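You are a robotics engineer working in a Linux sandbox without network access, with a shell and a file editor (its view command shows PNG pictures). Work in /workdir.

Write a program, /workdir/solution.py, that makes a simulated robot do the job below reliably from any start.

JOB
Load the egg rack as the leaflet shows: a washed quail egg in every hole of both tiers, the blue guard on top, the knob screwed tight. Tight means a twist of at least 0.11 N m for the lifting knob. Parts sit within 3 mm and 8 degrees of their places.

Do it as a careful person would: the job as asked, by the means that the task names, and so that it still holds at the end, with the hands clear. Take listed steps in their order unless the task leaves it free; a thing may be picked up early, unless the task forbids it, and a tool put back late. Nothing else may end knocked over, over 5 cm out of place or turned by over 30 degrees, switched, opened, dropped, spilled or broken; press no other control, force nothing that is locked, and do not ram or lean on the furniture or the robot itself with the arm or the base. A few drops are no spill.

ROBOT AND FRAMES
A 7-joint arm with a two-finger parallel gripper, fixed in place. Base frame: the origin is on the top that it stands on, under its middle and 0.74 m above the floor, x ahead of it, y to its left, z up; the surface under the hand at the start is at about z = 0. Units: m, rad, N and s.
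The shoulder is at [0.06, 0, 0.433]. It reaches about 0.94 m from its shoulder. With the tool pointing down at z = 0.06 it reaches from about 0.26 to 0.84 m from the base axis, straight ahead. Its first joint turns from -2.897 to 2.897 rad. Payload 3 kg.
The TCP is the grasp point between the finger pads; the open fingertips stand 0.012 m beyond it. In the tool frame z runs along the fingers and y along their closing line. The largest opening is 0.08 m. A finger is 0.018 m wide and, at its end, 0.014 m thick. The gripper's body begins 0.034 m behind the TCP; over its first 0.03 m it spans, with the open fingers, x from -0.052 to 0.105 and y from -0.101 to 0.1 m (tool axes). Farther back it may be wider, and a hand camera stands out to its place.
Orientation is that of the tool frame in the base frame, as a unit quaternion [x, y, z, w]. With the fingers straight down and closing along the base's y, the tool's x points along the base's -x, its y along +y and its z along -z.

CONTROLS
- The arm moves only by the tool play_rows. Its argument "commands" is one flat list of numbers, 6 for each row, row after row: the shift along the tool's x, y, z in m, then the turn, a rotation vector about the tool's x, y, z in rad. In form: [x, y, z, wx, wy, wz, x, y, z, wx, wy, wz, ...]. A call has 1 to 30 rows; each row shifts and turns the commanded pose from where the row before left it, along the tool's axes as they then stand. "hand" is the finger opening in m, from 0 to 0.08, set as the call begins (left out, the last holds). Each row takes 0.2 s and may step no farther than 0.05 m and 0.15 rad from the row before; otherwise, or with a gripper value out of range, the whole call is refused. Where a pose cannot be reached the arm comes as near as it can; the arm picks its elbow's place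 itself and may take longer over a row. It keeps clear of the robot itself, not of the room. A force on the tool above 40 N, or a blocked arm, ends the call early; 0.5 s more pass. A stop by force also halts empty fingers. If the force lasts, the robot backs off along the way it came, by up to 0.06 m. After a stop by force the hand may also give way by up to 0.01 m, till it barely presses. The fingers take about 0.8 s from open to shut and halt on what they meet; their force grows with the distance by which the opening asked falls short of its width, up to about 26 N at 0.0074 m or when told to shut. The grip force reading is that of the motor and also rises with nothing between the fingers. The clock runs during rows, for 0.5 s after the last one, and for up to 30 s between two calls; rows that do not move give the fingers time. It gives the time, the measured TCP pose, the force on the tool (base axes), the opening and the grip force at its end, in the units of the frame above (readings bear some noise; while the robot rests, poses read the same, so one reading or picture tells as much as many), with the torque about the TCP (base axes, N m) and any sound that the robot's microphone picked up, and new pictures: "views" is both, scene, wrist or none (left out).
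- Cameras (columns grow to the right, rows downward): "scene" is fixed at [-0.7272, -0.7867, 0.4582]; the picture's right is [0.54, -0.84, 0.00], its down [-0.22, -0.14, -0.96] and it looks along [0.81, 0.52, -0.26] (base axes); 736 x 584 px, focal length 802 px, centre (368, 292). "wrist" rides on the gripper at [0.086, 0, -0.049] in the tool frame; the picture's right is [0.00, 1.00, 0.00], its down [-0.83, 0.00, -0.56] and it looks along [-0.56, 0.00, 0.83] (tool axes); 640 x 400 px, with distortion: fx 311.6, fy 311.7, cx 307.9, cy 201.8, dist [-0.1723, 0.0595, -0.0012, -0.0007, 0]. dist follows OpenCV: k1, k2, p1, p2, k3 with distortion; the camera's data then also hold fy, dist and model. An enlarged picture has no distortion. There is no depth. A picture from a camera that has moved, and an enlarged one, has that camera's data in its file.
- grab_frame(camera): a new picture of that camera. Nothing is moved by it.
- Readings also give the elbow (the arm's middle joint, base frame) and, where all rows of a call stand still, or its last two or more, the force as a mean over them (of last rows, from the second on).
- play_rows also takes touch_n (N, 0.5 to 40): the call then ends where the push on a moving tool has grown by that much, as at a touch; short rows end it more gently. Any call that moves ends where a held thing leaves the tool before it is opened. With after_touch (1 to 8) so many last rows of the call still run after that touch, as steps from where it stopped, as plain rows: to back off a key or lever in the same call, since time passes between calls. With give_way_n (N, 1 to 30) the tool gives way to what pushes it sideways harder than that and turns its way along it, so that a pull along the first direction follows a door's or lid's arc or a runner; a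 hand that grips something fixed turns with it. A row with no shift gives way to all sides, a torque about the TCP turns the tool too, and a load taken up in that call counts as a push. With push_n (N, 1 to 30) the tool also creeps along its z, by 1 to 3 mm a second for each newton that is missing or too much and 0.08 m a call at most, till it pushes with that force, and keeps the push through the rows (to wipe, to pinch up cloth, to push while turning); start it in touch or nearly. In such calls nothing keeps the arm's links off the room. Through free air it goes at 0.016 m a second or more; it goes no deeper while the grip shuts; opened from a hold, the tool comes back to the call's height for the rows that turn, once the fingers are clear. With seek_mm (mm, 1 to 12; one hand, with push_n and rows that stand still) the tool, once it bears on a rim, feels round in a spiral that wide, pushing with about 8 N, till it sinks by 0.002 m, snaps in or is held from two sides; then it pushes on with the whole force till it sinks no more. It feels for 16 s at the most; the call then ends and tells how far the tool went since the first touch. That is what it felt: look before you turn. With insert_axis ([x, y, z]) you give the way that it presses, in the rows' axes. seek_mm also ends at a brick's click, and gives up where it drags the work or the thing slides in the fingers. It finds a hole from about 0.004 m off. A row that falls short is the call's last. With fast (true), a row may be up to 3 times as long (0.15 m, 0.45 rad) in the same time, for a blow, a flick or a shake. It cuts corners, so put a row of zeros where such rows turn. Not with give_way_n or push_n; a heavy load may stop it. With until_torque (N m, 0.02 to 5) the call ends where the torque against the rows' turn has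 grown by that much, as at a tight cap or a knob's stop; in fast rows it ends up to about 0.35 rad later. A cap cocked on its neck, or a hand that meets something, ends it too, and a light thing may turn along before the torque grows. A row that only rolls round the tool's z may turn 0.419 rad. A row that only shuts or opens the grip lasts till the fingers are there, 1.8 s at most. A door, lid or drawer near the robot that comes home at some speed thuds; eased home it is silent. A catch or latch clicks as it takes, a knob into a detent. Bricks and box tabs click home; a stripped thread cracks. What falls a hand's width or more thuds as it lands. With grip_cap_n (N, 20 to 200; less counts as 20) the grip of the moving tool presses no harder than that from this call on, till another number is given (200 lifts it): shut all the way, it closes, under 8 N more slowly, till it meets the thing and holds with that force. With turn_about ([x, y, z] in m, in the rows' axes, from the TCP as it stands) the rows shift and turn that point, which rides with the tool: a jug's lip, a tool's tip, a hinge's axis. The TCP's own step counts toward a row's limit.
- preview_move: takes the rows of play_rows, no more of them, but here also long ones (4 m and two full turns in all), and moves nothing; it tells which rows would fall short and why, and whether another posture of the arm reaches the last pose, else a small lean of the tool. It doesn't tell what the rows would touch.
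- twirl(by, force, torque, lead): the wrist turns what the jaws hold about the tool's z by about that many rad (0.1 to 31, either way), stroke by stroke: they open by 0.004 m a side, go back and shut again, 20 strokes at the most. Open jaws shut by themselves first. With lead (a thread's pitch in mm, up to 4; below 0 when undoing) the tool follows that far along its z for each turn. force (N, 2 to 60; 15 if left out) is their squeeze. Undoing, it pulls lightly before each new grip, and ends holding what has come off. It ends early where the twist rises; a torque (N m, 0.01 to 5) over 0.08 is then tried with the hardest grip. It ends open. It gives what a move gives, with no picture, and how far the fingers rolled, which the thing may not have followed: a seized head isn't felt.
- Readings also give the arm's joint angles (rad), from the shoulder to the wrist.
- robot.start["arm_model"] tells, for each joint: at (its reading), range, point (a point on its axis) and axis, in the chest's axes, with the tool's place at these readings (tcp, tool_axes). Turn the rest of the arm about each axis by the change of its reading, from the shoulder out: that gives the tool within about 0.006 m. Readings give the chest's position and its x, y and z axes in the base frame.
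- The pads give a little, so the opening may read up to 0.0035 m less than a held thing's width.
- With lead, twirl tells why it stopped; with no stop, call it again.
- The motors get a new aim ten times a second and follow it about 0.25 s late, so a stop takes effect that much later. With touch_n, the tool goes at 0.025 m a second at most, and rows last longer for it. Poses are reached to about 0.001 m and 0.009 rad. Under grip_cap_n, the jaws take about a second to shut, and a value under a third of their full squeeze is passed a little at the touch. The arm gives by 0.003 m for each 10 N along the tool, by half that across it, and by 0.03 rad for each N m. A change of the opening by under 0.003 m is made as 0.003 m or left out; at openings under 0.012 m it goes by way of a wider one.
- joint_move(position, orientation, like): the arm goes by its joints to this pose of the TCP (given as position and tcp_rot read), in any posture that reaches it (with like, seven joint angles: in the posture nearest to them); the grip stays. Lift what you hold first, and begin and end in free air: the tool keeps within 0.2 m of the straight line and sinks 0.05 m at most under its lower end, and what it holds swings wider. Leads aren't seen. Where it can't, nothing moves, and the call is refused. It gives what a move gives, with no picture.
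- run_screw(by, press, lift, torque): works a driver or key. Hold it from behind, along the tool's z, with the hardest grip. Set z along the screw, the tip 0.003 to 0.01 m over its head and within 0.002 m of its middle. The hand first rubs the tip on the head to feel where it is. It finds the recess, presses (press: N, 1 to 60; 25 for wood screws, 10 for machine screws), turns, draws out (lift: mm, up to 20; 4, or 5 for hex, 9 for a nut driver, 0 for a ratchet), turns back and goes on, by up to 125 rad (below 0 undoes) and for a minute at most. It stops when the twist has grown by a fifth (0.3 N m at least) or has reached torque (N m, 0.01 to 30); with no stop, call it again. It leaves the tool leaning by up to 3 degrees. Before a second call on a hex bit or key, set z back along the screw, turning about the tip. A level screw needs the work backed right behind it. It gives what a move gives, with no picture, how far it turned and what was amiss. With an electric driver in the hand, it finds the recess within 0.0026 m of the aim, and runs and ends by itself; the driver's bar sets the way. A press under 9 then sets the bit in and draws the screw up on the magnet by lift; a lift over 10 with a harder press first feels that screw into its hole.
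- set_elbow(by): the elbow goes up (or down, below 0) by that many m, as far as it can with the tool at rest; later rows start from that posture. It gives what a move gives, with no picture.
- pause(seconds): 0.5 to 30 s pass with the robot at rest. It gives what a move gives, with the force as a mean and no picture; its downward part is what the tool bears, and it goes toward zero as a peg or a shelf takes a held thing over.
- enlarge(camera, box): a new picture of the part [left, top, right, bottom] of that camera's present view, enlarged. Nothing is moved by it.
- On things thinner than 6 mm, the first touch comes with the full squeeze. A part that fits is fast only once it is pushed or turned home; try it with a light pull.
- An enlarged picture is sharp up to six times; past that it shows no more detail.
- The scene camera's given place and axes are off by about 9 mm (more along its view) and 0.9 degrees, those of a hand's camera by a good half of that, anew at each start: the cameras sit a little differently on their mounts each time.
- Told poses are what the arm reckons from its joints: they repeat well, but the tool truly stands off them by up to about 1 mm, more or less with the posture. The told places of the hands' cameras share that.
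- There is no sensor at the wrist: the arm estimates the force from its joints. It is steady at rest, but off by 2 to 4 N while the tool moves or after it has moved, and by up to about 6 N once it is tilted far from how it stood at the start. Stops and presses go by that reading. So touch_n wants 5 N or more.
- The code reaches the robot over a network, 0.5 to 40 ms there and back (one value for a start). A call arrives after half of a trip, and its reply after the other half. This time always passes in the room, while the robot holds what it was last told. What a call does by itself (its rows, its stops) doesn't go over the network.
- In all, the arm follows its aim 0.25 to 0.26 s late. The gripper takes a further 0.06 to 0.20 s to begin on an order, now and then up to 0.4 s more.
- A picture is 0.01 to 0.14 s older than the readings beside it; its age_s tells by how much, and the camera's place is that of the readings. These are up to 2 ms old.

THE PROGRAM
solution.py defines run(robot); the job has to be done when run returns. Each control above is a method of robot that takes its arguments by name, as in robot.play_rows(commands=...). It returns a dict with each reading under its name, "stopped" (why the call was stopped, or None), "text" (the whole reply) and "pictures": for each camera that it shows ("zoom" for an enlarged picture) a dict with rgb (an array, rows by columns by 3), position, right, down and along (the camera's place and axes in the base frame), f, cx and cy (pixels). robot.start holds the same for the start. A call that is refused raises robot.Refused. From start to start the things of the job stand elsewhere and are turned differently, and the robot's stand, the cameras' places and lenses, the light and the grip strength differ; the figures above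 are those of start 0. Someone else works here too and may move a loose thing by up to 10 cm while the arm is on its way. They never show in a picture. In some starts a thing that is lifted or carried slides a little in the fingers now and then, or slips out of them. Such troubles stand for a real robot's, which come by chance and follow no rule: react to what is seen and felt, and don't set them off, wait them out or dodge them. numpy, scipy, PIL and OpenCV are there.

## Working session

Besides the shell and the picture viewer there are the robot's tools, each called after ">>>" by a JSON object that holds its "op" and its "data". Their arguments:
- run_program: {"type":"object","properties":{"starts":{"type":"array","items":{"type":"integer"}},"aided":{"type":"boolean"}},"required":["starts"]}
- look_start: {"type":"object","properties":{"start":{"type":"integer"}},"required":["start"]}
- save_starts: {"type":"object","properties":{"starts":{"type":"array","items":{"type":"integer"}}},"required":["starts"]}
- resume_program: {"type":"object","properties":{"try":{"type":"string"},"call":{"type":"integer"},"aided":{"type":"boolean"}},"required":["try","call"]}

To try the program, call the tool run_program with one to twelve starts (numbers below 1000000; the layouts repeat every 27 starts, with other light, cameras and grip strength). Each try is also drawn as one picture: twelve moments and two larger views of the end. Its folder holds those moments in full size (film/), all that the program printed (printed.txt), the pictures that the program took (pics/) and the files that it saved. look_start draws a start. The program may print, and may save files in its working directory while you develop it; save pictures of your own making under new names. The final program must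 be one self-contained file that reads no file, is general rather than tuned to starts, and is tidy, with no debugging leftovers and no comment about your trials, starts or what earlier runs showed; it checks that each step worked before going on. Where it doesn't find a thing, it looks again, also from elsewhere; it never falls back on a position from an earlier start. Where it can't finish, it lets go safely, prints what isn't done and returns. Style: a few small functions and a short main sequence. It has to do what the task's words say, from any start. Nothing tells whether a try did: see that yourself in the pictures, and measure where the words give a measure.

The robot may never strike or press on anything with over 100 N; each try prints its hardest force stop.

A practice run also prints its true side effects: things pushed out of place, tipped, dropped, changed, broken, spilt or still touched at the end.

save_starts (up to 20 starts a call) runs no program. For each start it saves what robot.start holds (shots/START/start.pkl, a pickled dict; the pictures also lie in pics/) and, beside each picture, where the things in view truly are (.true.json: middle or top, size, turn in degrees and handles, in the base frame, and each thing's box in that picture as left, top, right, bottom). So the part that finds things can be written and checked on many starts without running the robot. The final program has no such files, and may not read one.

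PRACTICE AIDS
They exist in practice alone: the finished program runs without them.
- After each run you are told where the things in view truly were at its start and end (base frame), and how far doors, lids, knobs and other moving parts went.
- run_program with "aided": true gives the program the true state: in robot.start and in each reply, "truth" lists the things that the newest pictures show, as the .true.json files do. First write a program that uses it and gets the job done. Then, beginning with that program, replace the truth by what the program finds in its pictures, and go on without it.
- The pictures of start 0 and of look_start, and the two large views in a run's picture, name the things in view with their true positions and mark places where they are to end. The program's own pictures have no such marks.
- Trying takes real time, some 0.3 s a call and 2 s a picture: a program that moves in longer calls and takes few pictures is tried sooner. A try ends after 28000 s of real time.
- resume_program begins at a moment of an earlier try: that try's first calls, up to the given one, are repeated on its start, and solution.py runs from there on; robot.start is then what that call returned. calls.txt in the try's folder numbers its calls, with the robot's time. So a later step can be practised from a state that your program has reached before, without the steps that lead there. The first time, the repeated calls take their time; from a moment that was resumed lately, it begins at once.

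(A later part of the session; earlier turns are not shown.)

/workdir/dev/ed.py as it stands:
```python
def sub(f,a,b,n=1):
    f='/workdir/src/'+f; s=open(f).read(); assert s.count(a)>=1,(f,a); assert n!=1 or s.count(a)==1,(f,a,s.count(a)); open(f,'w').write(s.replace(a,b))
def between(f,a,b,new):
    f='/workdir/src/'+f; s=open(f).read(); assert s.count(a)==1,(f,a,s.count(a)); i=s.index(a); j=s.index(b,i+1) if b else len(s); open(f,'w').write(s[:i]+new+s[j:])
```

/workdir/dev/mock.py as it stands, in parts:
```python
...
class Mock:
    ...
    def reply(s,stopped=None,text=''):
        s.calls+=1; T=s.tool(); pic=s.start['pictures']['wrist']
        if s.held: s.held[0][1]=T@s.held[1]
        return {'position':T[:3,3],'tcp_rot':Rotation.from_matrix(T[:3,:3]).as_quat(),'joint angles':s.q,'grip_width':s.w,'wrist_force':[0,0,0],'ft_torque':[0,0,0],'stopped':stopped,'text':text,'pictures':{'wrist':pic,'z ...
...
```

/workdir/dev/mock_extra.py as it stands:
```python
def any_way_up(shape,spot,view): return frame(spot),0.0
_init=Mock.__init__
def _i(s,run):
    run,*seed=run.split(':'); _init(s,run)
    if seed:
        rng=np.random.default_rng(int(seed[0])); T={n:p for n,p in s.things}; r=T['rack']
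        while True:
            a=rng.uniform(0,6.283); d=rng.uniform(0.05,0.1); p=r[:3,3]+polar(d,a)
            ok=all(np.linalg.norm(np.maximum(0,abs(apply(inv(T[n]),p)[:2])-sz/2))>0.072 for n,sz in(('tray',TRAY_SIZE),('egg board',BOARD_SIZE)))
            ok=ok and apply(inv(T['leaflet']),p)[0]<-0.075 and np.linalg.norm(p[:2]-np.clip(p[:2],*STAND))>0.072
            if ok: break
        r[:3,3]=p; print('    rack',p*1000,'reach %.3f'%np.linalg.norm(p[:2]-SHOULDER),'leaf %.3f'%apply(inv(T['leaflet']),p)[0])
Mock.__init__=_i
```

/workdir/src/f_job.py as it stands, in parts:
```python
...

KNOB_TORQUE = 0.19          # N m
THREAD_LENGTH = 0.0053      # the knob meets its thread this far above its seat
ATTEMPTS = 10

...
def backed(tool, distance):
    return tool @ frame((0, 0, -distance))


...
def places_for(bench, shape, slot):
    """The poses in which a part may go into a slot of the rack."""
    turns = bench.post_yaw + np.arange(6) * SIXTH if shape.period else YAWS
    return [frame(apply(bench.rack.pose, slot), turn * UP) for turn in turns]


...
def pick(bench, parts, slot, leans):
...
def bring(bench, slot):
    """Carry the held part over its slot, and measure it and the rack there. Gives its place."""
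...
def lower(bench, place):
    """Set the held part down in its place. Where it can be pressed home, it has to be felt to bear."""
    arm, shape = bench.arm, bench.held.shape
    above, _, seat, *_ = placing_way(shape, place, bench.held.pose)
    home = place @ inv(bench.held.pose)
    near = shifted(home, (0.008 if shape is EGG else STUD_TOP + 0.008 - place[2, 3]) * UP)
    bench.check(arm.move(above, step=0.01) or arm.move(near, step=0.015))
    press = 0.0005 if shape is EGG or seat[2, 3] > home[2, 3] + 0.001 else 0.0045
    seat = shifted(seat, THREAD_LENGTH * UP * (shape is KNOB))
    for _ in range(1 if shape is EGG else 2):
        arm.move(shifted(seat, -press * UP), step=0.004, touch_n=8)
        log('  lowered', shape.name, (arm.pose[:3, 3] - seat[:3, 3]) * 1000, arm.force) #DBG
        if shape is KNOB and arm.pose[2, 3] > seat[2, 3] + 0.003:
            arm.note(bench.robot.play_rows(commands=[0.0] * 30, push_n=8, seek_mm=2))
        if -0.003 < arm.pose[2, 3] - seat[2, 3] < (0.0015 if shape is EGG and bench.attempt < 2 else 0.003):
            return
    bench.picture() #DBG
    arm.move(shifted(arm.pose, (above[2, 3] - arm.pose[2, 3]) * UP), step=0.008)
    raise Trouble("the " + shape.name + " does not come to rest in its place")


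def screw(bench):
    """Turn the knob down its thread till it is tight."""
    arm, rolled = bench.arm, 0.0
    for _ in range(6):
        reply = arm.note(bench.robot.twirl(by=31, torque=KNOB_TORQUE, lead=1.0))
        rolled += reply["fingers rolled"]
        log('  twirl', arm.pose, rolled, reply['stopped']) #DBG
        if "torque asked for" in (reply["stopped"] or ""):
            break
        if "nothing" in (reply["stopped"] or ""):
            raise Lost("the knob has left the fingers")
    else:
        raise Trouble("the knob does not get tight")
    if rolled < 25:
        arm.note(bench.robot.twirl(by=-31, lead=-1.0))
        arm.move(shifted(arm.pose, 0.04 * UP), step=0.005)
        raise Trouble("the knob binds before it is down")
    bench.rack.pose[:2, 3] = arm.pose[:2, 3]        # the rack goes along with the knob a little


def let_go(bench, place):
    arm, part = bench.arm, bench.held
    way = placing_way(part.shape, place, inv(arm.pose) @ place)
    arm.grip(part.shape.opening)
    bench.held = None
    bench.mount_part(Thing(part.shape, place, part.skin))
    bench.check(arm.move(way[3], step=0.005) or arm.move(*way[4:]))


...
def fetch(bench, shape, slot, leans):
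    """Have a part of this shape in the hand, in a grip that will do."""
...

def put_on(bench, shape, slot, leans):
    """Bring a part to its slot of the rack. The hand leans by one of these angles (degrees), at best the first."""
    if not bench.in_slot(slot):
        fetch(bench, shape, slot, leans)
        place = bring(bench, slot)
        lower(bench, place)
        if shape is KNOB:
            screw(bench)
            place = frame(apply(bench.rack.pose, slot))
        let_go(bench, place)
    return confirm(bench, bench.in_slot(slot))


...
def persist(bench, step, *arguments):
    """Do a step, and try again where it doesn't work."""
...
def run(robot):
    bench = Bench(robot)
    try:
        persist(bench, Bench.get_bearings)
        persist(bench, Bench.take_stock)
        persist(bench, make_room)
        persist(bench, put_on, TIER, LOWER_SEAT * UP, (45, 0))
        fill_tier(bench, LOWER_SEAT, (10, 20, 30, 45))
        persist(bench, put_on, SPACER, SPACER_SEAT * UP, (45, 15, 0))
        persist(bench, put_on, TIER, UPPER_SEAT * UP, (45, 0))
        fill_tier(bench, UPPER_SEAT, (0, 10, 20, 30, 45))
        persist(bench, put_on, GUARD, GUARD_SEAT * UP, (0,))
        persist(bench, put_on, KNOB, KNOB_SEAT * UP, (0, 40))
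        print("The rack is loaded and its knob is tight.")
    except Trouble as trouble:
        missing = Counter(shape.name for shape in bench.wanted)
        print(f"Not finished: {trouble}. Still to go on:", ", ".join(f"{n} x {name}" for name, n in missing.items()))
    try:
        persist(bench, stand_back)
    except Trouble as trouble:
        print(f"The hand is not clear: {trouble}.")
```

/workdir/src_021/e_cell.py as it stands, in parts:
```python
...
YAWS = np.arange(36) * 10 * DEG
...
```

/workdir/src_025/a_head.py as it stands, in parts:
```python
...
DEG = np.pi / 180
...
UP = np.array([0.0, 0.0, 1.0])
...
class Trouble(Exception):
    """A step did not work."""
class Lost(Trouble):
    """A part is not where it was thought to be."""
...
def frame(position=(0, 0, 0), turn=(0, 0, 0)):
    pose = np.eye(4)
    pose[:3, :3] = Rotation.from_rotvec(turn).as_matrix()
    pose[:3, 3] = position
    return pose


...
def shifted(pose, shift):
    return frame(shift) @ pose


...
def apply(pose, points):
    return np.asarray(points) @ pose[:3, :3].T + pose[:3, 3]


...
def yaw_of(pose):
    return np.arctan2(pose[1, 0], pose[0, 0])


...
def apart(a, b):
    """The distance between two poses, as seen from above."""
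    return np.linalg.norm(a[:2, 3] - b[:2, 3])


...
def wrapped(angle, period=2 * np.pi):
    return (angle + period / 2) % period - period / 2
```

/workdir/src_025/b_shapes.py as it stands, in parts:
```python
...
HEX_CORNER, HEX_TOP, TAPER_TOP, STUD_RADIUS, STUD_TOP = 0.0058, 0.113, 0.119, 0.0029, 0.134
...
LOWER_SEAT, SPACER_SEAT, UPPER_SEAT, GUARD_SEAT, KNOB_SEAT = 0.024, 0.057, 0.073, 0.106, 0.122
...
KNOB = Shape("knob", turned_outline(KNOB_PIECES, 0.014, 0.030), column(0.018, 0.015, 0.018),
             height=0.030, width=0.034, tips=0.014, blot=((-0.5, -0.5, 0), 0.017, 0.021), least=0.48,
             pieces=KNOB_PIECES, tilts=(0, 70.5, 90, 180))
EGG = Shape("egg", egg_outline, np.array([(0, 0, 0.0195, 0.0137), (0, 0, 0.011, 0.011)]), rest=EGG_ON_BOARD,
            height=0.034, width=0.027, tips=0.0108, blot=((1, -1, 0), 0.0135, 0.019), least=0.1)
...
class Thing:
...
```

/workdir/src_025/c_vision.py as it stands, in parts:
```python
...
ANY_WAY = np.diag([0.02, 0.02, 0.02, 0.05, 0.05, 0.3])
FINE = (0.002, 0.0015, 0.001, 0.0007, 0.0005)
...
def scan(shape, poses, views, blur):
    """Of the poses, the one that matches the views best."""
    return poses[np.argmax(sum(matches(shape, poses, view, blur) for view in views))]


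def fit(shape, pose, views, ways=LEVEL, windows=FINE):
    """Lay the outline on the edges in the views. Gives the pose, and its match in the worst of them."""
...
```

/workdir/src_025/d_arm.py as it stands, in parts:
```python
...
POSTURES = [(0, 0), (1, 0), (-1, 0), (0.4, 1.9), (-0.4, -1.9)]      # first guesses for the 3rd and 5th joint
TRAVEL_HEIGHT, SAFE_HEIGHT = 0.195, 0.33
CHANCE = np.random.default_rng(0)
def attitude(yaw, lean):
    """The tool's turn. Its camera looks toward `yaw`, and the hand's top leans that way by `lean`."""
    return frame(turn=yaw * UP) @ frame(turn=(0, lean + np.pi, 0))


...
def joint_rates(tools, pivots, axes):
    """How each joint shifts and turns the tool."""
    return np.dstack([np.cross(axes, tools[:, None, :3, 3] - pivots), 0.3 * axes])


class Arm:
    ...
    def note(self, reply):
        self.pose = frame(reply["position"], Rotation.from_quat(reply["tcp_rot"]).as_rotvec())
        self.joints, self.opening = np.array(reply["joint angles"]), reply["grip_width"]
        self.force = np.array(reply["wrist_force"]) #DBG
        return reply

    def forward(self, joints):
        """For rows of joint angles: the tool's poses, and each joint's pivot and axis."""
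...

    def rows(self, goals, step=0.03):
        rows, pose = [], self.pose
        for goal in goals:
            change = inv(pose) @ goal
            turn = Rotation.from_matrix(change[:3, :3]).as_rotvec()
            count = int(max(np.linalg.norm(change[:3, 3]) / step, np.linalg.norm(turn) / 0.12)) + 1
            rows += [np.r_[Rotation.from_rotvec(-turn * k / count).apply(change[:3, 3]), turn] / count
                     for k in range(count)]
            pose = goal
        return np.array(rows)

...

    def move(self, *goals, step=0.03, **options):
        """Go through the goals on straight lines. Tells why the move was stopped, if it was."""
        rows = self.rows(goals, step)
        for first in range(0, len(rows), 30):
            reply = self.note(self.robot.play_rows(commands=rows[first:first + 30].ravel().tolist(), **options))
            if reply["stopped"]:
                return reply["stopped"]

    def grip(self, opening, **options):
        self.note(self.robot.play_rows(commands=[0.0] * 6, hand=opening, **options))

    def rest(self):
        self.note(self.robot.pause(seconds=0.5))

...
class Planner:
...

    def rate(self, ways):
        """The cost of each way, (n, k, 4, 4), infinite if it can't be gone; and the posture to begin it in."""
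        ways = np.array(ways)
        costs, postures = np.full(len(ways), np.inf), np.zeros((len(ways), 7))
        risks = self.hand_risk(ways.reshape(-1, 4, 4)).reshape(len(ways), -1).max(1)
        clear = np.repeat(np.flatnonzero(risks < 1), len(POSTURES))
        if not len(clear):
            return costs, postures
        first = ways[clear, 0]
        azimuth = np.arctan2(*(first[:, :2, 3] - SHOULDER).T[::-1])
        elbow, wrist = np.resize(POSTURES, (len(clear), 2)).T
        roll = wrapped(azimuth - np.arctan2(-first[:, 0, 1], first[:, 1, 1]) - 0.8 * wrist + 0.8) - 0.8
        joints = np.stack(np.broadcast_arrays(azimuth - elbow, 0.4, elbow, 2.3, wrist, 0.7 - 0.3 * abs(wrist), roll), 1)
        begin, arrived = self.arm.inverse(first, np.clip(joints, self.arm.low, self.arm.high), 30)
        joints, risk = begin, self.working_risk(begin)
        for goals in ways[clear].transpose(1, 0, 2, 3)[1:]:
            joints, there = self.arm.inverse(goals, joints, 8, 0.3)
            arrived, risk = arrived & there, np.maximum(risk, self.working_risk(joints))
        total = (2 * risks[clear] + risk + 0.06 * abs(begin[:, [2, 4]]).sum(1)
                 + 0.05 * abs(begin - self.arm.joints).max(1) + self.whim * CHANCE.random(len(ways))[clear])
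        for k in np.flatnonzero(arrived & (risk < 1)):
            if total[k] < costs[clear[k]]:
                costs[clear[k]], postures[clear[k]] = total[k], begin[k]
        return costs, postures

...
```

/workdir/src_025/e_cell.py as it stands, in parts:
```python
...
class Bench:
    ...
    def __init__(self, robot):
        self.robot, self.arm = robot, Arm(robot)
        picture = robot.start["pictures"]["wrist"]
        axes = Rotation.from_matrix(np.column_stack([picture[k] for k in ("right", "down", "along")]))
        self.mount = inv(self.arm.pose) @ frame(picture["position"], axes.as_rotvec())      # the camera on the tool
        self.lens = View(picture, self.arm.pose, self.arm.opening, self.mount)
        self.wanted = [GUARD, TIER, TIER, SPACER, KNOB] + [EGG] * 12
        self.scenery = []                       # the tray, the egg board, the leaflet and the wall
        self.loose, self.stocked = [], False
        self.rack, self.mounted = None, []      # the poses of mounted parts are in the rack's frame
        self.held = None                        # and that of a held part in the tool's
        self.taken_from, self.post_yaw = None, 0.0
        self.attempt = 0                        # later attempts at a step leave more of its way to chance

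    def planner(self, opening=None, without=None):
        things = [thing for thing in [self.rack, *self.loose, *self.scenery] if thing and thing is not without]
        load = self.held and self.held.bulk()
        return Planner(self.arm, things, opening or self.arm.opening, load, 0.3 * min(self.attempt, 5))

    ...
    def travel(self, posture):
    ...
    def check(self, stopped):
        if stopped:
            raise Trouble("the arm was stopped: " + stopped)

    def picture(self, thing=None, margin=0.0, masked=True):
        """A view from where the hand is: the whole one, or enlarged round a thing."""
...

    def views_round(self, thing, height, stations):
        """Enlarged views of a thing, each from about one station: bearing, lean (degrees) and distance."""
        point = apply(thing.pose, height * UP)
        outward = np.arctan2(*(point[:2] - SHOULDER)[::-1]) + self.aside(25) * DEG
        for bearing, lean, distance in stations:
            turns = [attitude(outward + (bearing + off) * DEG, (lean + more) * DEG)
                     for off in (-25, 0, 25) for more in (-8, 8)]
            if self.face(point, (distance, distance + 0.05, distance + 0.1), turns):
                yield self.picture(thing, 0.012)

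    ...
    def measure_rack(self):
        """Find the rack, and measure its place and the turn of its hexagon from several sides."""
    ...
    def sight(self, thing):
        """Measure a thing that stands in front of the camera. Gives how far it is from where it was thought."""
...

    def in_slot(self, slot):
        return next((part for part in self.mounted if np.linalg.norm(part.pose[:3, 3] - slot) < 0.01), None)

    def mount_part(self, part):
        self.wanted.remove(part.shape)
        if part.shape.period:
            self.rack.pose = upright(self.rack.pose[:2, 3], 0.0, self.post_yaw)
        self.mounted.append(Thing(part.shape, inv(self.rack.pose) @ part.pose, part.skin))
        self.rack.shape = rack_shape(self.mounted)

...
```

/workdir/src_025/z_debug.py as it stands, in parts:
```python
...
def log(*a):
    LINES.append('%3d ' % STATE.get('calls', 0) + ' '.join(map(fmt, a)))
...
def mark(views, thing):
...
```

```bash
cd /workdir && cat src/c_vision.py src/z_debug.py
```

```text
# ---------------------------------------------------------------- seeing

class View:
    """A picture of the hand's camera, with the fingers masked out."""

    def __init__(self, picture, tool, opening, mount):
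        self.rgb = picture["rgb"].astype(np.float32)
        self.focal = np.array([picture["f"], picture.get("fy", picture["f"])])
        self.centre = np.array([picture["cx"], picture["cy"]]) - 0.5
        self.lens = picture.get("dist", np.zeros(5))
        self.tool, self.camera = tool, tool @ mount
        self.free = np.zeros(self.rgb.shape[:2], np.uint8)
        self.free[3:-3, 3:-3] = 1
        for low, high in finger_boxes(opening) + [[-0.001], [0.001]]:
            self.hide(apply(tool, np.stack(np.meshgrid(*zip(low, high)), -1).reshape(-1, 3)))

    def pixels(self, points, camera=None):
        local = apply(inv(self.camera if camera is None else camera), points)
        x, y = np.moveaxis(np.clip(local[..., :2] / np.maximum(local[..., 2:], 1e-3), -3, 3), -1, 0)
        k1, k2, p1, p2, k3 = self.lens
        r = x * x + y * y
        gain = 1 + r * (k1 + r * (k2 + r * k3))
        return self.centre + self.focal * np.stack([x * gain + 2 * p1 * x * y + p2 * (r + 2 * x * x),
                                                    y * gain + p1 * (r + 2 * y * y) + 2 * p2 * x * y], -1)

    def scale(self, point):
        """Pixels for each metre at this point."""
        return self.focal[0] / np.linalg.norm(point - self.camera[:3, 3])

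    def hide(self, points):
        cv2.fillConvexPoly(self.free, cv2.convexHull(np.clip(self.pixels(points), -9e3, 9e3).astype(np.int32)), 0)

    def sample(self, image, pixels):
        return cv2.remap(image, pixels.astype(np.float32), None, cv2.INTER_LINEAR)

    def smoothed(self, sigma):
        return cv2.GaussianBlur(self.rgb, (0, 0), max(0.6, sigma))

    def from_above(self, grid, z):
        """The picture laid on a level grid of points at the height z, and where it is valid."""
        pixels = self.pixels(np.dstack([grid, np.full(grid.shape[:2], z)]))
        cell = np.linalg.norm(grid[0, 1] - grid[0, 0]) * self.scale(np.r_[grid.mean((0, 1)), z])
        valid = cv2.erode(self.sample(self.free, pixels), np.ones((5, 5)))
        return self.sample(self.smoothed(0.4 * cell), pixels), valid.astype(np.float32)

    def strokes(self, shape, pose):
        """The visible part of a shape's outline: its points, their pixels and their normals."""
        strokes = shape.outline(apply(inv(pose), self.camera[:3, 3]))
        ends = self.pixels(apply(pose, strokes))
        along = ends[:, 1] - ends[:, 0]
        normals = along[:, ::-1] * [-1, 1] / (np.linalg.norm(along, axis=1)[:, None] + 1e-12)
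        seen = self.sample(self.free, ends[:, :1])[:, 0] > 0
        return strokes[seen, 0], ends[seen, 0], normals[seen]

    def edges(self, shape, pose, window):
        """For each visible point of the outline, the clearest edge within `window` of it."""
        points, pixels, normals = self.strokes(shape, pose)
        if not len(points):
            return points, pixels, normals, np.zeros(0), 1.0
        reach = max(2.0, window * self.scale(apply(pose, points.mean(0))))
        steps = np.linspace(-reach, reach, 25)
        across = self.sample(self.smoothed(reach / 10), pixels[:, None] + normals[:, None] * steps[:, None])
        slope = np.linalg.norm(across[:, 2:] - across[:, :-2], axis=2)
        inner = slope[:, 1:-1]
        peaks = inner * (inner >= slope[:, :-2]) * (inner >= slope[:, 2:])
        best = np.argmax(peaks * np.exp(-0.7 * (steps[2:-2] / reach) ** 2), 1)
        before, peak, after = (slope[np.arange(len(best)), best + k] for k in range(3))
        offset = steps[best + 2] + np.clip((before - after) / (before - 2 * peak + after - 1e-6), -1, 1) * reach / 24
        weight = peaks.max(1) / (peaks.max(1) + 1.5)
        return points, pixels + normals * offset[:, None], normals, weight, reach


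# The ways in which a thing may differ from a guess: rows of shifts and turns.
LEVEL = np.diag([0.02, 0.02, 0, 0, 0, 0.3])[[0, 1, 5]]
ANY_WAY = np.diag([0.02, 0.02, 0.02, 0.05, 0.05, 0.3])
FINE = (0.002, 0.0015, 0.001, 0.0007, 0.0005)
FAIR_MATCH = 0.45


def matches(shape, poses, view, blur=0.0003):
    """For each pose, how well the outline runs along the edges in the view: about 0.2 by chance, 1 at best."""
    image = view.smoothed(blur * view.scale(poses[0][:3, 3]))
    slopes = cv2.Sobel(image, -1, 1, 0), cv2.Sobel(image, -1, 0, 1)
    faint = 4 * np.median(np.sum(slopes[0] ** 2 + slopes[1] ** 2, 2)) + 1e-6
    scores = np.zeros(len(poses))
    for k, pose in enumerate(poses):
        _, pixels, normals = view.strokes(shape, pose)
        if len(pixels):
            x, y = (view.sample(slope, pixels[:, None])[:, 0] for slope in slopes)
            across = np.sum((x * normals[:, :1] + y * normals[:, 1:]) ** 2, 1)
            scores[k] = np.sum(across / (np.sum(x * x + y * y, 1) + faint)) / (len(pixels) + 10)
    return scores


def scan(shape, poses, views, blur):
    """Of the poses, the one that matches the views best."""
    return poses[np.argmax(sum(matches(shape, poses, view, blur) for view in views))]


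def fit(shape, pose, views, ways=LEVEL, windows=FINE):
    """Lay the outline on the edges in the views. Gives the pose, and its match in the worst of them."""
    ways = ways * [1, 1, 1, 1, 1, shape.period > 0 or tilt_of(pose) > 1]
    guess, step = pose, np.zeros(len(ways))
    for window in windows:
        edges = [(view, *view.edges(shape, pose, window)) for view in views]

        def misses(step):
            moved = nudged(guess, step @ ways)
            return np.concatenate([np.sum((view.pixels(apply(moved, points)) - pixels) * normals, 1) * weight / reach
                                   for view, points, pixels, normals, weight, reach in edges] + [0.1 * step])

        step = least_squares(misses, step, loss="cauchy", f_scale=0.2, max_nfev=8).x
        pose = nudged(guess, step @ ways)
    return pose, min(matches(shape, [pose], view)[0] for view in views)


def best_of(fits):
    return max(fits, key=lambda result: result[1])


def speckles(view, pose, turns=np.eye(3)[None]):
    """For each turn of an egg about its middle: how dark the points of its shell look, and how well each is seen."""
    heights = np.linspace(-1, 1, 1500)
    directions = polar(np.sqrt(1 - heights ** 2), np.arange(1500) * 2.4, heights)
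    middle, turns = apply(pose, EGG_MIDDLE), (turns @ pose[:3, :3]).transpose(0, 2, 1)
    fine, coarse = (view.smoothed(blur * view.scale(middle))[..., 0] + 8 for blur in (0.0004, 0.0025))
    pixels = view.pixels(on_shell(directions) @ turns + middle)
    facing = directions @ turns @ unit(view.camera[:3, 3] - middle)
    return (np.clip(view.sample(np.log(fine / coarse), pixels), -0.4, 0.1),
            np.clip((facing - 0.6) * 4, 0, 1) * view.sample(view.free, pixels))


def follow_speckles(skin, view, pose):
    """An egg's pose, turned about its middle till its speckles agree with those seen before; None if they don't."""
    for step, count in ((4, 7), (2, 3), (1, 3), (0.5, 3), (0.5, 3)):
        ticks = np.arange(-count, count + 1) * step * DEG
        turns = np.array(list(product(ticks, ticks, ticks[count - 1:count + 2] / 2)))
        seen, weight = speckles(view, pose, Rotation.from_rotvec(turns).as_matrix())
        weight = weight * skin[1] + 1e-9
        a, b = (x - np.sum(x * weight, 1, keepdims=True) / weight.sum(1, keepdims=True) for x in (seen, skin[0]))
        scores = np.sum(a * b * weight, 1) / np.sqrt(np.sum(a * a * weight, 1) * np.sum(b * b * weight, 1) + 1e-9)
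        scores *= np.minimum(1, weight.sum(1) / 100)
        middle = apply(pose, EGG_MIDDLE)
        pose = frame(middle, turns[scores.argmax()]) @ frame(-middle) @ pose
        pose = fit(EGG, pose, [view], windows=FINE[1 if step > 2 else 2:])[0]
    log('  speckles', scores.max(), pose) #DBG
    return pose if scores.max() > 0.5 else None


def round_about(pose, span, axes=np.eye(3)[:2]):
    """The pose shifted all over a small square."""
    ticks = np.linspace(-span, span, 13)
    return [shifted(pose, a * axes[0] + b * axes[1]) for a in ticks for b in ticks]


def any_way_up(shape, spot, view):
    """Of the poses in which a part may have come to rest near a spot, the one that fits best; and its match."""
    fits = []
    for tilt in shape.tilts:
        turns = [frame(turn=yaw * UP) @ frame(turn=(0, tilt * DEG, 0)) for yaw in YAWS[::2 if tilt % 180 else 36]]
        poses = [pose for turn in turns for pose in round_about(shape.resting(spot, turn), 0.011)]
        fits.append(fit(shape, scan(shape, poses, [view], 0.0007), [view], windows=(0.003, 0.003) + FINE))
    log('  ways up', *[f[1] for f in fits]) #DBG
    return best_of(fits)


def propped_up(shape, pose, view):
    """The pose of a disc that may lie with one side on something; and its match."""
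    leans = [frame(shape.radius * tilt * UP, polar(tilt, yaw)) for yaw in YAWS[::3] for tilt in (0.07, 0.15, 0.23)]
    poses = [near for lean in leans for near in round_about(pose @ lean, 0.012)[::2]]
    return fit(shape, scan(shape, poses, [view], 0.001), [view], ANY_WAY, (0.004, 0.004, 0.003) + FINE)


def outline_scores(shape, view, grid, yaws):
    """How well the shape's level edges match the picture, for each yaw and point of the grid."""
    cell = np.linalg.norm(grid[0, 1] - grid[0, 0])
    outline = shape.outline(None)
    half = int(np.linalg.norm(outline[..., :2], axis=2).max() / cell) + 3
    levels = outline[:, 0, 2].round(4)
    scores = np.zeros((len(yaws), *grid.shape[:2]), np.float32)
    for level in np.unique(levels):
        image, valid = view.from_above(grid, shape.rest + level)
        slope = cv2.Sobel(image, -1, 1, 0) + 1j * cv2.Sobel(image, -1, 0, 1)
        field = np.sum(slope ** 2, 2) / (np.sum(abs(slope) ** 2, 2) + 1500) * valid
        field = cv2.GaussianBlur(np.dstack([field.real, field.imag]).astype(np.float32), (0, 0), 0.7)
        field = cv2.copyMakeBorder(field, half, half, half, half, cv2.BORDER_CONSTANT)
        for score, yaw in zip(scores, yaws):
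            ends = outline[levels == level, :, :2] @ [1, 1j] * np.exp(1j * yaw) / cell + half * (1 + 1j)
            normal = -np.exp(2j * np.angle(ends[:, 1] - ends[:, 0]))
            pattern = np.zeros((2 * half + 1, 2 * half + 1, 2), np.float32)
            np.add.at(pattern, (np.rint(ends[:, 0].imag).astype(int), np.rint(ends[:, 0].real).astype(int)),
                      np.c_[normal.real, normal.imag])
            score += cv2.matchTemplate(field, pattern, cv2.TM_CCORR) / len(outline)
    return scores


def blot_scores(shape, view, grid):
    """How much the colour at each point of the grid stands out from that on nearly all sides of it."""
    weights, radius, height = shape.blot
    radius /= np.linalg.norm(grid[0, 1] - grid[0, 0])
    image, valid = view.from_above(grid, shape.rest + height)
    tint = (np.log(image + 12) @ weights).astype(np.float32)
    middle = cv2.GaussianBlur(tint, (0, 0), 0.45 * radius)
    around = np.where(valid, cv2.GaussianBlur(tint, (0, 0), 0.2 * radius), 9)
    sides = [np.roll(around, np.rint(shift[:2]).astype(int), (0, 1))
             for shift in polar(1.75 * radius, np.arange(12) * 30 * DEG)]
    return ((middle - np.sort(sides, 0)[-2]) * valid)[None]


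def search(shape, views, middle, span, cell, count=1, yaws=None, taken=()):
    """The best places for a shape within `span` of `middle`, apart from the discs (xy, radius) taken."""
    size = 2.2 * shape.blot[1] if shape.blot else np.linalg.norm(shape.outline(None)[..., :2], axis=2).max()
    ticks = np.arange(-span - size, span + size, cell)
    grid = np.dstack(np.meshgrid(ticks, ticks)) + middle[:2]
    if yaws is None:
        yaws = np.arange(0, shape.period or 1e-6, 5 * DEG)
    scores = np.max([blot_scores(shape, view, grid) if shape.blot else outline_scores(shape, view, grid, yaws)
                     for view in views], 0)
    best, found = scores.max(0) * (abs(grid - middle[:2]).max(2) <= span), []
    for _ in range(count):
        for xy, radius in taken:
            best[np.linalg.norm(grid - xy, axis=2) < radius] = 0
        at = np.unravel_index(best.argmax(), best.shape)
        if best[at] < shape.least:
            break
        found.append(upright(grid[at], shape.rest, yaws[scores[(slice(None), *at)].argmax()]))
        log('  search', shape.name, float(best[at]), found[-1]) #DBG
        taken = [(grid[at], 0.025 if shape.blot else 0.1)]
    return found


def sight_pads(view, error):
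    """The points of the pads' outline and their pixels, in a view whose camera is off by about this error."""
    view = copy(view)
    view.free, view.camera = np.ones_like(view.free), view.camera @ error
    guess = scan(PADS, round_about(view.tool, 0.003, view.camera[:3, :2].T), [view], 0.0005)
    pose, match = fit(PADS, guess, [view], ANY_WAY * [1, 1, 1, 0.1, 0.1, 0.03], FINE[1:])
    points = view.strokes(PADS, pose)[0][:None if match > 0.7 else 0]
    return apply(view.tool, points), view.pixels(apply(pose, points))


def mount_error_from(disc, views, wide_views):
    """The offset of the camera on its mount that makes the views of one disc agree, and shows the pads aright."""
    sightings, pads = [], []
    for view in views:
        for pose in search(disc.shape, [view], disc.pose[:3, 3], 0.03, 0.001):
            pose, match = fit(disc.shape, pose, [view], ANY_WAY, (0.004, 0.004, 0.003) + FINE)
            points = view.strokes(disc.shape, pose)[0]
            log('  calib view', match) #DBG
            if match > FAIR_MATCH:
                turn = wrapped(yaw_of(disc.pose) - yaw_of(pose), SIXTH) + yaw_of(pose) - yaw_of(disc.pose)
                sightings.append((view, apply(frame(turn=-turn * UP), points), view.pixels(apply(pose, points))))
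    if len(sightings) < 4:
        raise Trouble("too few good views to check the camera by")

    def misses(x):
        pose = nudged(disc.pose, np.r_[x[6:8], 0, 0, 0, x[8]])
        seen = [(view, apply(pose, points), pixels, 1) for view, points, pixels in sightings] + pads
        return np.concatenate([(view.pixels(points, view.camera @ frame(x[:3], x[3:6])) - pixels).ravel()
                               * weight / view.scale(points[0]) for view, points, pixels, weight in seen]) * 1000

    first = least_squares(misses, np.zeros(9), x_scale=0.001)
    if np.sqrt(np.mean(first.fun ** 2)) > 0.7:
        raise Trouble("the views of the " + disc.shape.name + " do not agree")
    for view in wide_views:
        points, pixels = sight_pads(view, frame(first.x[:3], first.x[3:6]))
        pads += [(view, points, pixels, 4)] if len(points) else []
    x = least_squares(misses, first.x, x_scale=0.001).x
    log('calib rms', np.sqrt(np.mean(first.fun ** 2)), len(sightings), len(pads), np.sqrt(np.mean(misses(x) ** 2)), x[:3] * 1000, x[3:6] / DEG, 'change', (x - first.x)[:3] * 1000, (x - first.x)[3:6] / DEG) #DBG
    return frame(x[:3], x[3:6])




import pickle, time, traceback
KEPT, STATE, T0 = [], {}, time.time()
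def fmt(x):
    if isinstance(x, np.ndarray) and x.shape == (4, 4):
        return '(%.1f %.1f %.1f y%.1f t%.1f)' % (*x[:3, 3] * 1000, yaw_of(x) / DEG, tilt_of(x) / DEG)
    if isinstance(x, np.ndarray): return '[' + ' '.join('%.2f' % v for v in x.ravel()) + ']'
    return '%.2f' % x if isinstance(x, float) else str(x)
LINES = []
def log(*a):
    LINES.append('%3d ' % STATE.get('calls', 0) + ' '.join(map(fmt, a)))
def keep(view, picture, bench):
    view.index = len(KEPT)
    KEPT.append(dict(picture=dict(picture, rgb=cv2.imencode('.png', picture['rgb'])[1]), tool=view.tool, opening=bench.arm.opening, mount=bench.mount,
                     free=cv2.imencode('.png', view.free)[1], marks=[], call=STATE.get('calls', 0), mounted=[(t.shape.name, t.pose) for t in bench.mounted],
                     held=bench.held and (bench.held.shape.name, bench.held.pose.copy()), truth=STATE.get('truth')))
    STATE['bench'] = bench
def mark(views, thing):
    for v in views: KEPT[v.index]['marks'].append((thing.shape.name, thing.pose.copy()))
    LINES[-1] += ' pic ' + ','.join(str(v.index) for v in views)
class Spy:
    def __init__(s, robot): s.r, s.start, s.Refused = robot, robot.start, robot.Refused
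    def __getattr__(s, name):
        def call(**k):
            STATE['calls'] = STATE.get('calls', 0) + 1
            try: reply = getattr(s.r, name)(**k)
            except s.r.Refused as e:
                log('REFUSED', name, str(e)); raise
            if reply.get('truth'): STATE['truth'] = reply['truth']
            extra = [l for l in reply['text'].split('\n') if l.split(':')[0] not in ('time', 'position', 'tcp_rot', 'wrist_force', 'ft_torque', 'grip_width', 'gripper_force', 'joint angles', 'elbow', 'chest position', 'chest axes', "joints allow a turn about the tool's z of", 'taken', 'every row is in reach', 'mean force') and name not in ('enlarge', 'pause') and not l.startswith('truth')]
            if reply['stopped'] or extra: log('NOTE', name, str(extra or reply['stopped']).replace('the force on the tool changed by as much as was asked', 'touch').split('; the commanded')[0], np.array(reply.get('position', [0])) * 1000)
            if name == 'joint_move' and abs(np.array(reply['joint angles']) - k['like']).max() > 0.25: log('POSTURE', np.array(k['like']), np.array(reply['joint angles']))
            STATE['time'] = reply.get('time', STATE.get('time'))
            return reply
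        return call
real_run = run
def run(robot):
    try: real_run(Spy(robot))
    except Exception:
        log(traceback.format_exc()); print(traceback.format_exc()[-120:])
    b = STATE.get('bench')
    open('log.txt', 'w').write('\n'.join(LINES) + '\n')
    pickle.dump(dict(kept=KEPT, start={k: v for k, v in robot.start.items()}), open('kept.pkl', 'wb'))
    print('mounted', b and len(b.mounted), 'real %.0f s, cpu %.0f s' % (time.time() - T0, time.process_time()))
```

```bash
cd /workdir && cat dev/harness.py; echo ------; cat dev/tw_tail.py; echo ------; cat dev/mock.py; ls runs | tail -40
```

```text
def toss(bench, height, lean, where=None, yaws=YAWS[::3]):
    arm, shape, grip = bench.arm, bench.held.shape, bench.held.pose
    spots = free_spots(bench, shape)[:4] if where is None else [where]
    tools = [shifted(frame(turn=yaw * UP) @ frame(turn=(0, lean * DEG, 0)), spot + height * UP) @ inv(grip) for spot in spots for yaw in yaws]
    costs, postures = bench.planner(0.04).rate([[shifted(t, 0.06 * UP), t] for t in tools])
    costs += np.random.default_rng(int(height * 1000 + abs(arm.home[0]) * 1000)).random(len(costs)) * 0.5
    if not np.isfinite(costs.min()): log('NO TOSS'); return
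    bench.travel(postures[costs.argmin()])
    arm.move(tools[costs.argmin()], step=0.015)
    arm.grip(0.045)
    arm.move(shifted(arm.pose, 0.06 * UP))
    log('TOSSED', shape.name, height, lean, tools[costs.argmin()] @ grip)
    bench.held, bench.stocked = None, False


def have(bench, shape, slot, leans):
    fetch(bench, shape, slot, leans)
    bring(bench, slot)


real_rescue = choose_rescue
def choose_rescue(bench, part):
    global overturn
    keep_overturn = overturn
    if STATE.pop('force', 0) and tilt_of(part.pose) > 1:
        overturn = lambda shape, grip: 0.0 if endwise(grip) else 3.0
    try: return real_rescue(bench, part)
    finally: overturn = keep_overturn


def real_run(robot):
    bench = Bench(robot)
    persist(bench, Bench.get_bearings)
    persist(bench, Bench.take_stock)
    persist(bench, make_room)
    persist(bench, put_on, TIER, LOWER_SEAT * UP, (45, 0))
    for shape, slot, leans, tosses in ((SPACER, SPACER_SEAT * UP, (45, 15, 0), ((0.03, -55), (0.05, -50))), (KNOB, KNOB_SEAT * UP, (0, 40), ((0.03, 40), (0.04, 35), (0.07, 20)))):
        try:
            if shape is KNOB:
                persist(bench, put_on, TIER, UPPER_SEAT * UP, (45, 0))
                persist(bench, put_on, GUARD, GUARD_SEAT * UP, (0,))
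            persist(bench, have, shape, slot, leans)
            for n, (height, lean) in enumerate(tosses):
                toss(bench, height, lean)
                STATE['force'] = n < 2
                persist(bench, have, shape, slot, leans)
                print(shape.name, 'regained at attempt', bench.attempt)
            persist(bench, put_on, shape, slot, leans)
        except Trouble as trouble:
            print(shape.name, 'FAILED', trouble)
            break
------

def tr(robot):
    t = robot.grab_frame(camera='scene')['truth'] + robot.grab_frame(camera='wrist')['truth']
    y = {x['name']: x for x in t}
    a, b = y['egg rack foot'], y['lifting knob']
    return 'rack %s %s rel %s eggs %s' % (a['centre'][:2], a['yaw'], (b['yaw'] - a['yaw']) % 360, max(x['tilt'] for x in t if 'quail' in x['name']))
def run(robot):
    arm = Arm(robot)
    arm.grip(0.046)
    start = shifted(attitude(np.arctan2(-arm.pose[0, 1], arm.pose[1, 1]) + 0.8, 0), np.r_[arm.pose[:2, 3], 0.1273 + 0.010 + 0.012])
    turned, out = 0, []
    arm.move(start)
    print(tr(robot))
    while turned < 39:
        angle = np.clip(37 - turned, 20 * DEG, 2.0)
        arm.grip(0.0, grip_cap_n=20)
        r = arm.note(robot.play_rows(commands=arm.rows([start @ frame((0, 0, PRESS)), start @ frame((0, 0, PRESS + 0.00016 * angle + 0.0005), angle * UP)]).ravel().tolist()))
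        turned += wrapped(yaw_of(start) - yaw_of(arm.pose))
        arm.grip(0.046)
        arm.move(start)
        if turned > 35.5 or r['stopped'] or 19 < turned < 21: print('%.2f' % turned, (r['stopped'] or '')[:30], r['wrist_force'], r['ft_torque'][2], tr(robot))
        else: out.append('%.0f/%.2f' % (r['wrist_force'][2], r['ft_torque'][2]))
    print(*out)
PRESS = 0.003
------
# mock.py RUN... : control flow and planning on a kinematic robot, vision stubbed by the run's logged stock
exec(open('/workdir/dev/off.py').read())
import re,os
VERB=os.environ.get('V')
def log(*a):
    s=' '.join(map(fmt,a))
    if VERB or a[0] in('TROUBLE','!','  route','room') : print('   ',s)
    if a[0]=='grasp' and len(a)>4: OUT.append('%s%.1f/%d'%(a[1][0],a[2],round(a[8])))
def keep(*a): pass
class Mock:
    class Refused(Exception): pass
    def __init__(s,run):
        s.start=load(run)['start']; s.m=Arm(Fake(s.start)); s.q=s.m.joints; s.w=0.08; s.held=None; s.calls=0; s.things=[]; seen={}
        for l in open(f'/workdir/runs/{run}/log.txt'):
            g=re.match(r' *(\d+) +(scenery|stock|search) ([a-z ]+?) (?:[\d.]+ )?\((\S+) (\S+) (\S+) y(\S+)',l)
            if not g: continue
            p=upright((float(g[4])/1e3,float(g[5])/1e3),float(g[6])/1e3,float(g[7])*DEG)
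            if g[2]=='scenery' or g[3]=='rack' and 'rack' not in seen: seen[g[3]]=p
            if g[2]=='stock' and len(s.things)<17: s.things.append([g[3],p])
        s.things+=[[k,v] for k,v in seen.items()]
    def tool(s): return s.m.forward(s.q[None])[0][0]
    def reply(s,stopped=None,text=''):
        s.calls+=1; T=s.tool(); pic=s.start['pictures']['wrist']
        if s.held: s.held[0][1]=T@s.held[1]
        return {'position':T[:3,3],'tcp_rot':Rotation.from_matrix(T[:3,:3]).as_quat(),'joint angles':s.q,'grip_width':s.w,'wrist_force':[0,0,0],'ft_torque':[0,0,0],'stopped':stopped,'text':text,'pictures':{'wrist':pic,'zoom':pic}}
    def follow(s,commands):
        T,q,ok=s.tool(),s.q,True
        for r in np.reshape(commands,(-1,6)):
            T=T@frame(r[:3],r[3:]); j,a=s.m.inverse(T[None],q[None],7,0.2); q=j[0]; ok=ok and a[0]
        return q,ok
    def play_rows(s,commands,hand=None,**k):
        if hand==0:
            near=[t for t in s.things if t[0] in('egg','tier','guard','spacer','knob') and np.linalg.norm(apply(t[1],SH[t[0]].height*.7*UP)-s.tool()[:3,3])<0.02]
            near=near or [t for t in s.things if t[0]=='rack' and np.linalg.norm(apply(t[1],0.055*UP)-s.tool()[:3,3])<0.02]
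            s.w=(0.01 if near[0][0]=='rack' else SH[near[0][0]].width-0.001) if near else 0
            if near: s.held=(near[0],inv(s.tool())@near[0][1])
        elif hand is not None: s.w=hand; s.held=None
        s.q,ok=s.follow(commands)
        if not ok: log('!','row falls short')
        if s.held and s.held[0][0]!='egg' and k.get('touch_n')==8 and min(abs((s.tool()@s.held[1])[2,3]+0.0045-z) for z in(.024,.057,.073,.106,.1273))<0.001:
            s.q=s.m.inverse(shifted(s.tool(),0.0043*UP)[None],s.q[None],8,0)[0][0]
        return s.reply()
    def preview_move(s,commands): return s.reply(text='' if s.follow(commands)[1] else 'would fall short')
    def joint_move(s,position,orientation,like): s.q=np.array(like); return s.reply()
    def pause(s,**k): return s.reply()
    enlarge=grab_frame=pause
    def twirl(s,**k):
        s.q=s.m.inverse(upright(s.tool()[:2,3],0.142,0)[None]@frame(-s.tool()[:3,3])@s.tool(),s.q[None],8,0)[0][0]; s.w=0.042; s.reply(); s.held=None
        return dict(s.reply(stopped='the torque asked for',text=''),**{'fingers rolled':36})
def search(shape,views,middle,span,cell,count=1,yaws=None,taken=()):
    out=[p.copy() for n,p in R.things if n==shape.name and abs(p[:2,3]-middle[:2]).max()<=span and abs(p[2,3]-shape.rest)<0.006 and all(np.linalg.norm(p[:2,3]-xy)>r for xy,r in taken)]
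    return sorted(out,key=lambda p:np.linalg.norm(p[:2,3]-middle[:2]))[:count]
def fit(shape,pose,views,ways=None,windows=None): return pose,1.0
def scan(shape,poses,views,blur): return poses[len(poses)//2]
def follow_speckles(skin,view,pose): return pose
def speckles(*a): return (1,)
def mount_error_from(*a): return np.eye(4)
if os.path.exists('/workdir/dev/mock_extra.py'): exec(open('/workdir/dev/mock_extra.py').read())
for r in sys.argv[1:]:
    R=Mock(r); OUT=[]; t0=time.time()
    try: real_run(R)
    except Exception: print(traceback.format_exc()[-500:])
    print(r,'calls',R.calls,'%.0fs'%(time.time()-t0),' '.join(OUT),flush=True)
023_start3
023_start5
023_start57
023_start70
024_start10
024_start12
024_start2
024_start5
024_start70
025_start10
025_start12
025_start2
025_start5
025_start57
026_start100
026_start101
026_start102
026_start103
026_start104
026_start105
026_start106
026_start107
026_start35
026_start57
026_start70
026_start98
027_start101
028_start101
029_start103
030_start103
031_start57
032_start57
033_start57
034_start57
035_start103
036_start103
037_start57
038_start103
039_start103
040_start101
```

```bash
cd /workdir && cp -r src src_026 && cat > /tmp/e1.py <<'EOF'
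exec(open('/workdir/dev/ed.py').read())
sub('d_arm.py', '''TRAVEL_HEIGHT, SAFE_HEIGHT''', '''SWIVELLED = [(1.2, -1.3), (-1.2, 1.3), (1.9, 1.5), (-1.9, -1.5)]    # with the elbow far to one side
TRAVEL_HEIGHT, SAFE_HEIGHT''')
sub('d_arm.py', '''    def rate(self, ways):''', '''    def rate(self, ways, guesses=POSTURES):''')
sub('d_arm.py', '''np.flatnonzero(risks < 1), len(POSTURES))''', '''np.flatnonzero(risks < 1), len(guesses))''')
sub('d_arm.py', '''np.resize(POSTURES, (len(clear), 2)).T''', '''np.resize(guesses, (len(clear), 2)).T''')
sub('d_arm.py', '''        self.force = np.array(reply["wrist_force"]) #DBG
''', '''        self.twist = reply["ft_torque"][2]
        self.force = np.array(reply["wrist_force"]) #DBG
''')
sub('d_arm.py', '''    def rows(self, goals, step=0.03):''', '''    def rows(self, goals, step=0.03, sweep=0.12):''')
sub('d_arm.py', '''np.linalg.norm(turn) / 0.12)) + 1''', '''np.linalg.norm(turn) / sweep)) + 1''')
sub('d_arm.py', '''    def move(self, *goals, step=0.03, **options):''', '''    def move(self, *goals, step=0.03, sweep=0.12, **options):''')
sub('d_arm.py', '''        rows = self.rows(goals, step)
''', '''        rows = self.rows(goals, step, sweep)
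''')
sub('e_cell.py', '''        self.taken_from, self.post_yaw = None, 0.0
''', '''        self.taken_from, self.post_yaw = None, 0.0
        self.turned = 0.0                       # how far the knob has been screwed
''')
sub('e_cell.py', '''    def in_slot(self, slot):''', '''    def seek_on_post(self, shape, low):
        """The pose of a part that is on the post, at this height or above it; None if there is none."""
        heights = np.arange(low - 0.001, STUD_TOP + 0.002, 0.0015)
        poses = [self.rack.pose @ frame(z * UP, yaw * UP) for z in heights
                 for yaw in np.arange(0, shape.period or 1e-6, 4 * DEG)]
        stations = [(bearing, 25, 0.22) for bearing in (-50, 50, 0, 110, -110)]
        views = list(islice(self.views_round(self.rack, heights.mean(), stations, 0.03), 2))
        if len(views) == 2:
            pose, match = fit(shape, scan(shape, poses, views, 0.0007), views, ANY_WAY, (0.003, 0.003) + FINE)
            log('on post', shape.name, pose, match, 'off', apart(pose, self.rack.pose) * 1000) #DBG
            mark(views, Thing(shape, pose)) #DBG
            return pose if match > 0.6 else None

    def in_slot(self, slot):''')
sub('e_cell.py', '''    def views_round(self, thing, height, stations):''', '''    def views_round(self, thing, height, stations, margin=0.012):''')
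sub('e_cell.py', '''                yield self.picture(thing, 0.012)''', '''                yield self.picture(thing, margin)''')

sub('f_job.py', '''KNOB_TORQUE = 0.19          # N m
THREAD_LENGTH = 0.0053      # the knob meets its thread this far above its seat
''', '''KNOB_TWIST = 0.25           # N m, well over what counts as tight
THREAD_LENGTH = 0.0053      # the knob meets its thread this far above its seat,
THREAD_TURN = 37.5          # and bears after about this much of a turn
STROKE = 2.0
''')
sub('f_job.py', '''    seat = shifted(seat, THREAD_LENGTH * UP * (shape is KNOB))
''', '')
between('f_job.py', 'def screw(bench):', 'def let_go(', '''def screwing_way(rack, turn):
    """Down to the knob, and round with it."""
    start = shifted(attitude(turn, 0), apply(rack.pose, (KNOB_SEAT + 0.027) * UP))
    return [backed(start, 0.07)] + [start @ frame(turn=angle * UP) for angle in np.linspace(0, STROKE, 6)]


def stroke(bench, start, angle):
    """Turn the knob, pressing on it so that its thread takes and the rack stays. Gives the twist that it ends with."""
    arm = bench.arm
    arm.grip(0.0, grip_cap_n=20)
    if abs(arm.opening - KNOB.width) > 0.004:
        arm.grip(KNOB.opening)
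        raise Lost("the fingers missed the knob")
    arm.move(backed(start, -0.003))
    arm.rest()
    slack = arm.twist
    f0 = arm.force #DBG
    stopped = arm.move(start @ frame((0.0035 + 0.00016 * angle) * UP, angle * UP), sweep=angle / 18,
                       until_torque=KNOB_TWIST + 0.05)
    t1 = arm.twist #DBG
    arm.rest()
    bench.turned += wrapped(yaw_of(start) - yaw_of(arm.pose))
    twist = arm.twist - slack
    log('  stroke', bench.turned, 'slack', slack, 'end', t1, arm.twist, f0, arm.force, (arm.pose - start)[:3, 3] * 1000, arm.joints) #DBG
    arm.grip(KNOB.opening)
    bench.check(arm.move(start))
    return twist


def screw(bench):
    """Turn the knob down its thread till it is tight."""
    arm, rack = bench.arm, bench.rack
    ways = [screwing_way(rack, turn) for turn in YAWS]
    costs, postures = bench.planner(KNOB.opening).rate(ways, POSTURES + SWIVELLED)
    k = costs.argmin()
    log('screw', costs[k], postures[k], np.linalg.svd(joint_rates(*arm.forward(postures[k][None])), compute_uv=False)[:, -1] * 100) #DBG
    if not np.isfinite(costs[k]):
        raise Trouble("there is no clear way to turn the knob")
    bench.travel(postures[k])
    if bench.sight(rack) > 0.004:
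        bench.measure_rack()
        raise Trouble("the rack is not where it was")
    above, start, *_ = screwing_way(rack, YAWS[k])
    bench.check(arm.move(above, hand=KNOB.opening) or arm.move(start, step=0.005, touch_n=10))
    while bench.turned < THREAD_TURN + 1.2:
        twist = stroke(bench, start, np.clip(THREAD_TURN - 0.8 - bench.turned, 0.5, STROKE))
        if abs(twist) > KNOB_TWIST and bench.turned > THREAD_TURN - 1:
            break
    bench.check(arm.move(above, step=0.01))
    bench.sight(rack)
    bench.seek_on_post(KNOB, KNOB_SEAT)


''')
sub('f_job.py', '''        fetch(bench, shape, slot, leans)
        place = bring(bench, slot)
        lower(bench, place)
        if shape is KNOB:
            screw(bench)
            place = frame(apply(bench.rack.pose, slot))
        let_go(bench, place)
''', '''        fetch(bench, shape, slot, leans)
        place = bring(bench, slot)
        lower(bench, place)
        let_go(bench, place)
''')
sub('f_job.py', '''    if not bench.in_slot(slot):
        fetch(''', '''    if not (bench.stocked or bench.held or bench.in_slot(slot) or shape is EGG):
        check_post(bench, shape, slot, leans)
    if not bench.in_slot(slot):
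        fetch(''')
sub('f_job.py', '''def put_on(bench''', '''def check_post(bench, shape, slot, leans):
    """A missing part may have fallen onto the post: there it stays if it is home, or else is taken up again."""
    pose = bench.seek_on_post(shape, slot[2])
    if pose is None:
        return
    place = min(places_for(bench, shape, slot), key=lambda place: abs(place - pose).max())
    if np.linalg.norm((pose - place)[:3, 3]) < 0.002:
        bench.mount_part(Thing(shape, place))
    else:
        pick(bench, [Thing(shape, pose)], slot, leans)


def put_on(bench''')
sub('f_job.py', '''        persist(bench, put_on, KNOB, KNOB_SEAT * UP, (0, 40))
''', '''        persist(bench, put_on, KNOB, (KNOB_SEAT + THREAD_LENGTH) * UP, (0, 40))
        persist(bench, screw)
''')
EOF
python3 /tmp/e1.py && ./build.sh && cat dev/ed.py && cat dev/lg.sh && cat build.sh
```

```text
1682 solution.py
def sub(f,a,b,n=1):
    f='/workdir/src/'+f; s=open(f).read(); assert s.count(a)>=1,(f,a); assert n!=1 or s.count(a)==1,(f,a,s.count(a)); open(f,'w').write(s.replace(a,b))
def between(f,a,b,new):
    f='/workdir/src/'+f; s=open(f).read(); assert s.count(a)==1,(f,a,s.count(a)); i=s.index(a); j=s.index(b,i+1) if b else len(s); open(f,'w').write(s[:i]+new+s[j:])
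#!/bin/bash
# lg.sh RUNDIRGLOB [pattern]
for d in /workdir/runs/$1; do echo "== $(basename $d)"; grep -v '  search\|stock\|scenery' $d/log.txt | grep -E "${2:-.}" | cut -c1-${3:-170}; done
#!/bin/bash
# build.sh [final]
cd /workdir
if [ "$1" = final ]; then cat src/[a-f]_*.py | grep -v '#DBG$' > solution.py; else cat src/[a-f]_*.py src/z_debug.py > solution.py; fi
python3 -c "import ast;ast.parse(open('solution.py').read())"; wc -l solution.py
```

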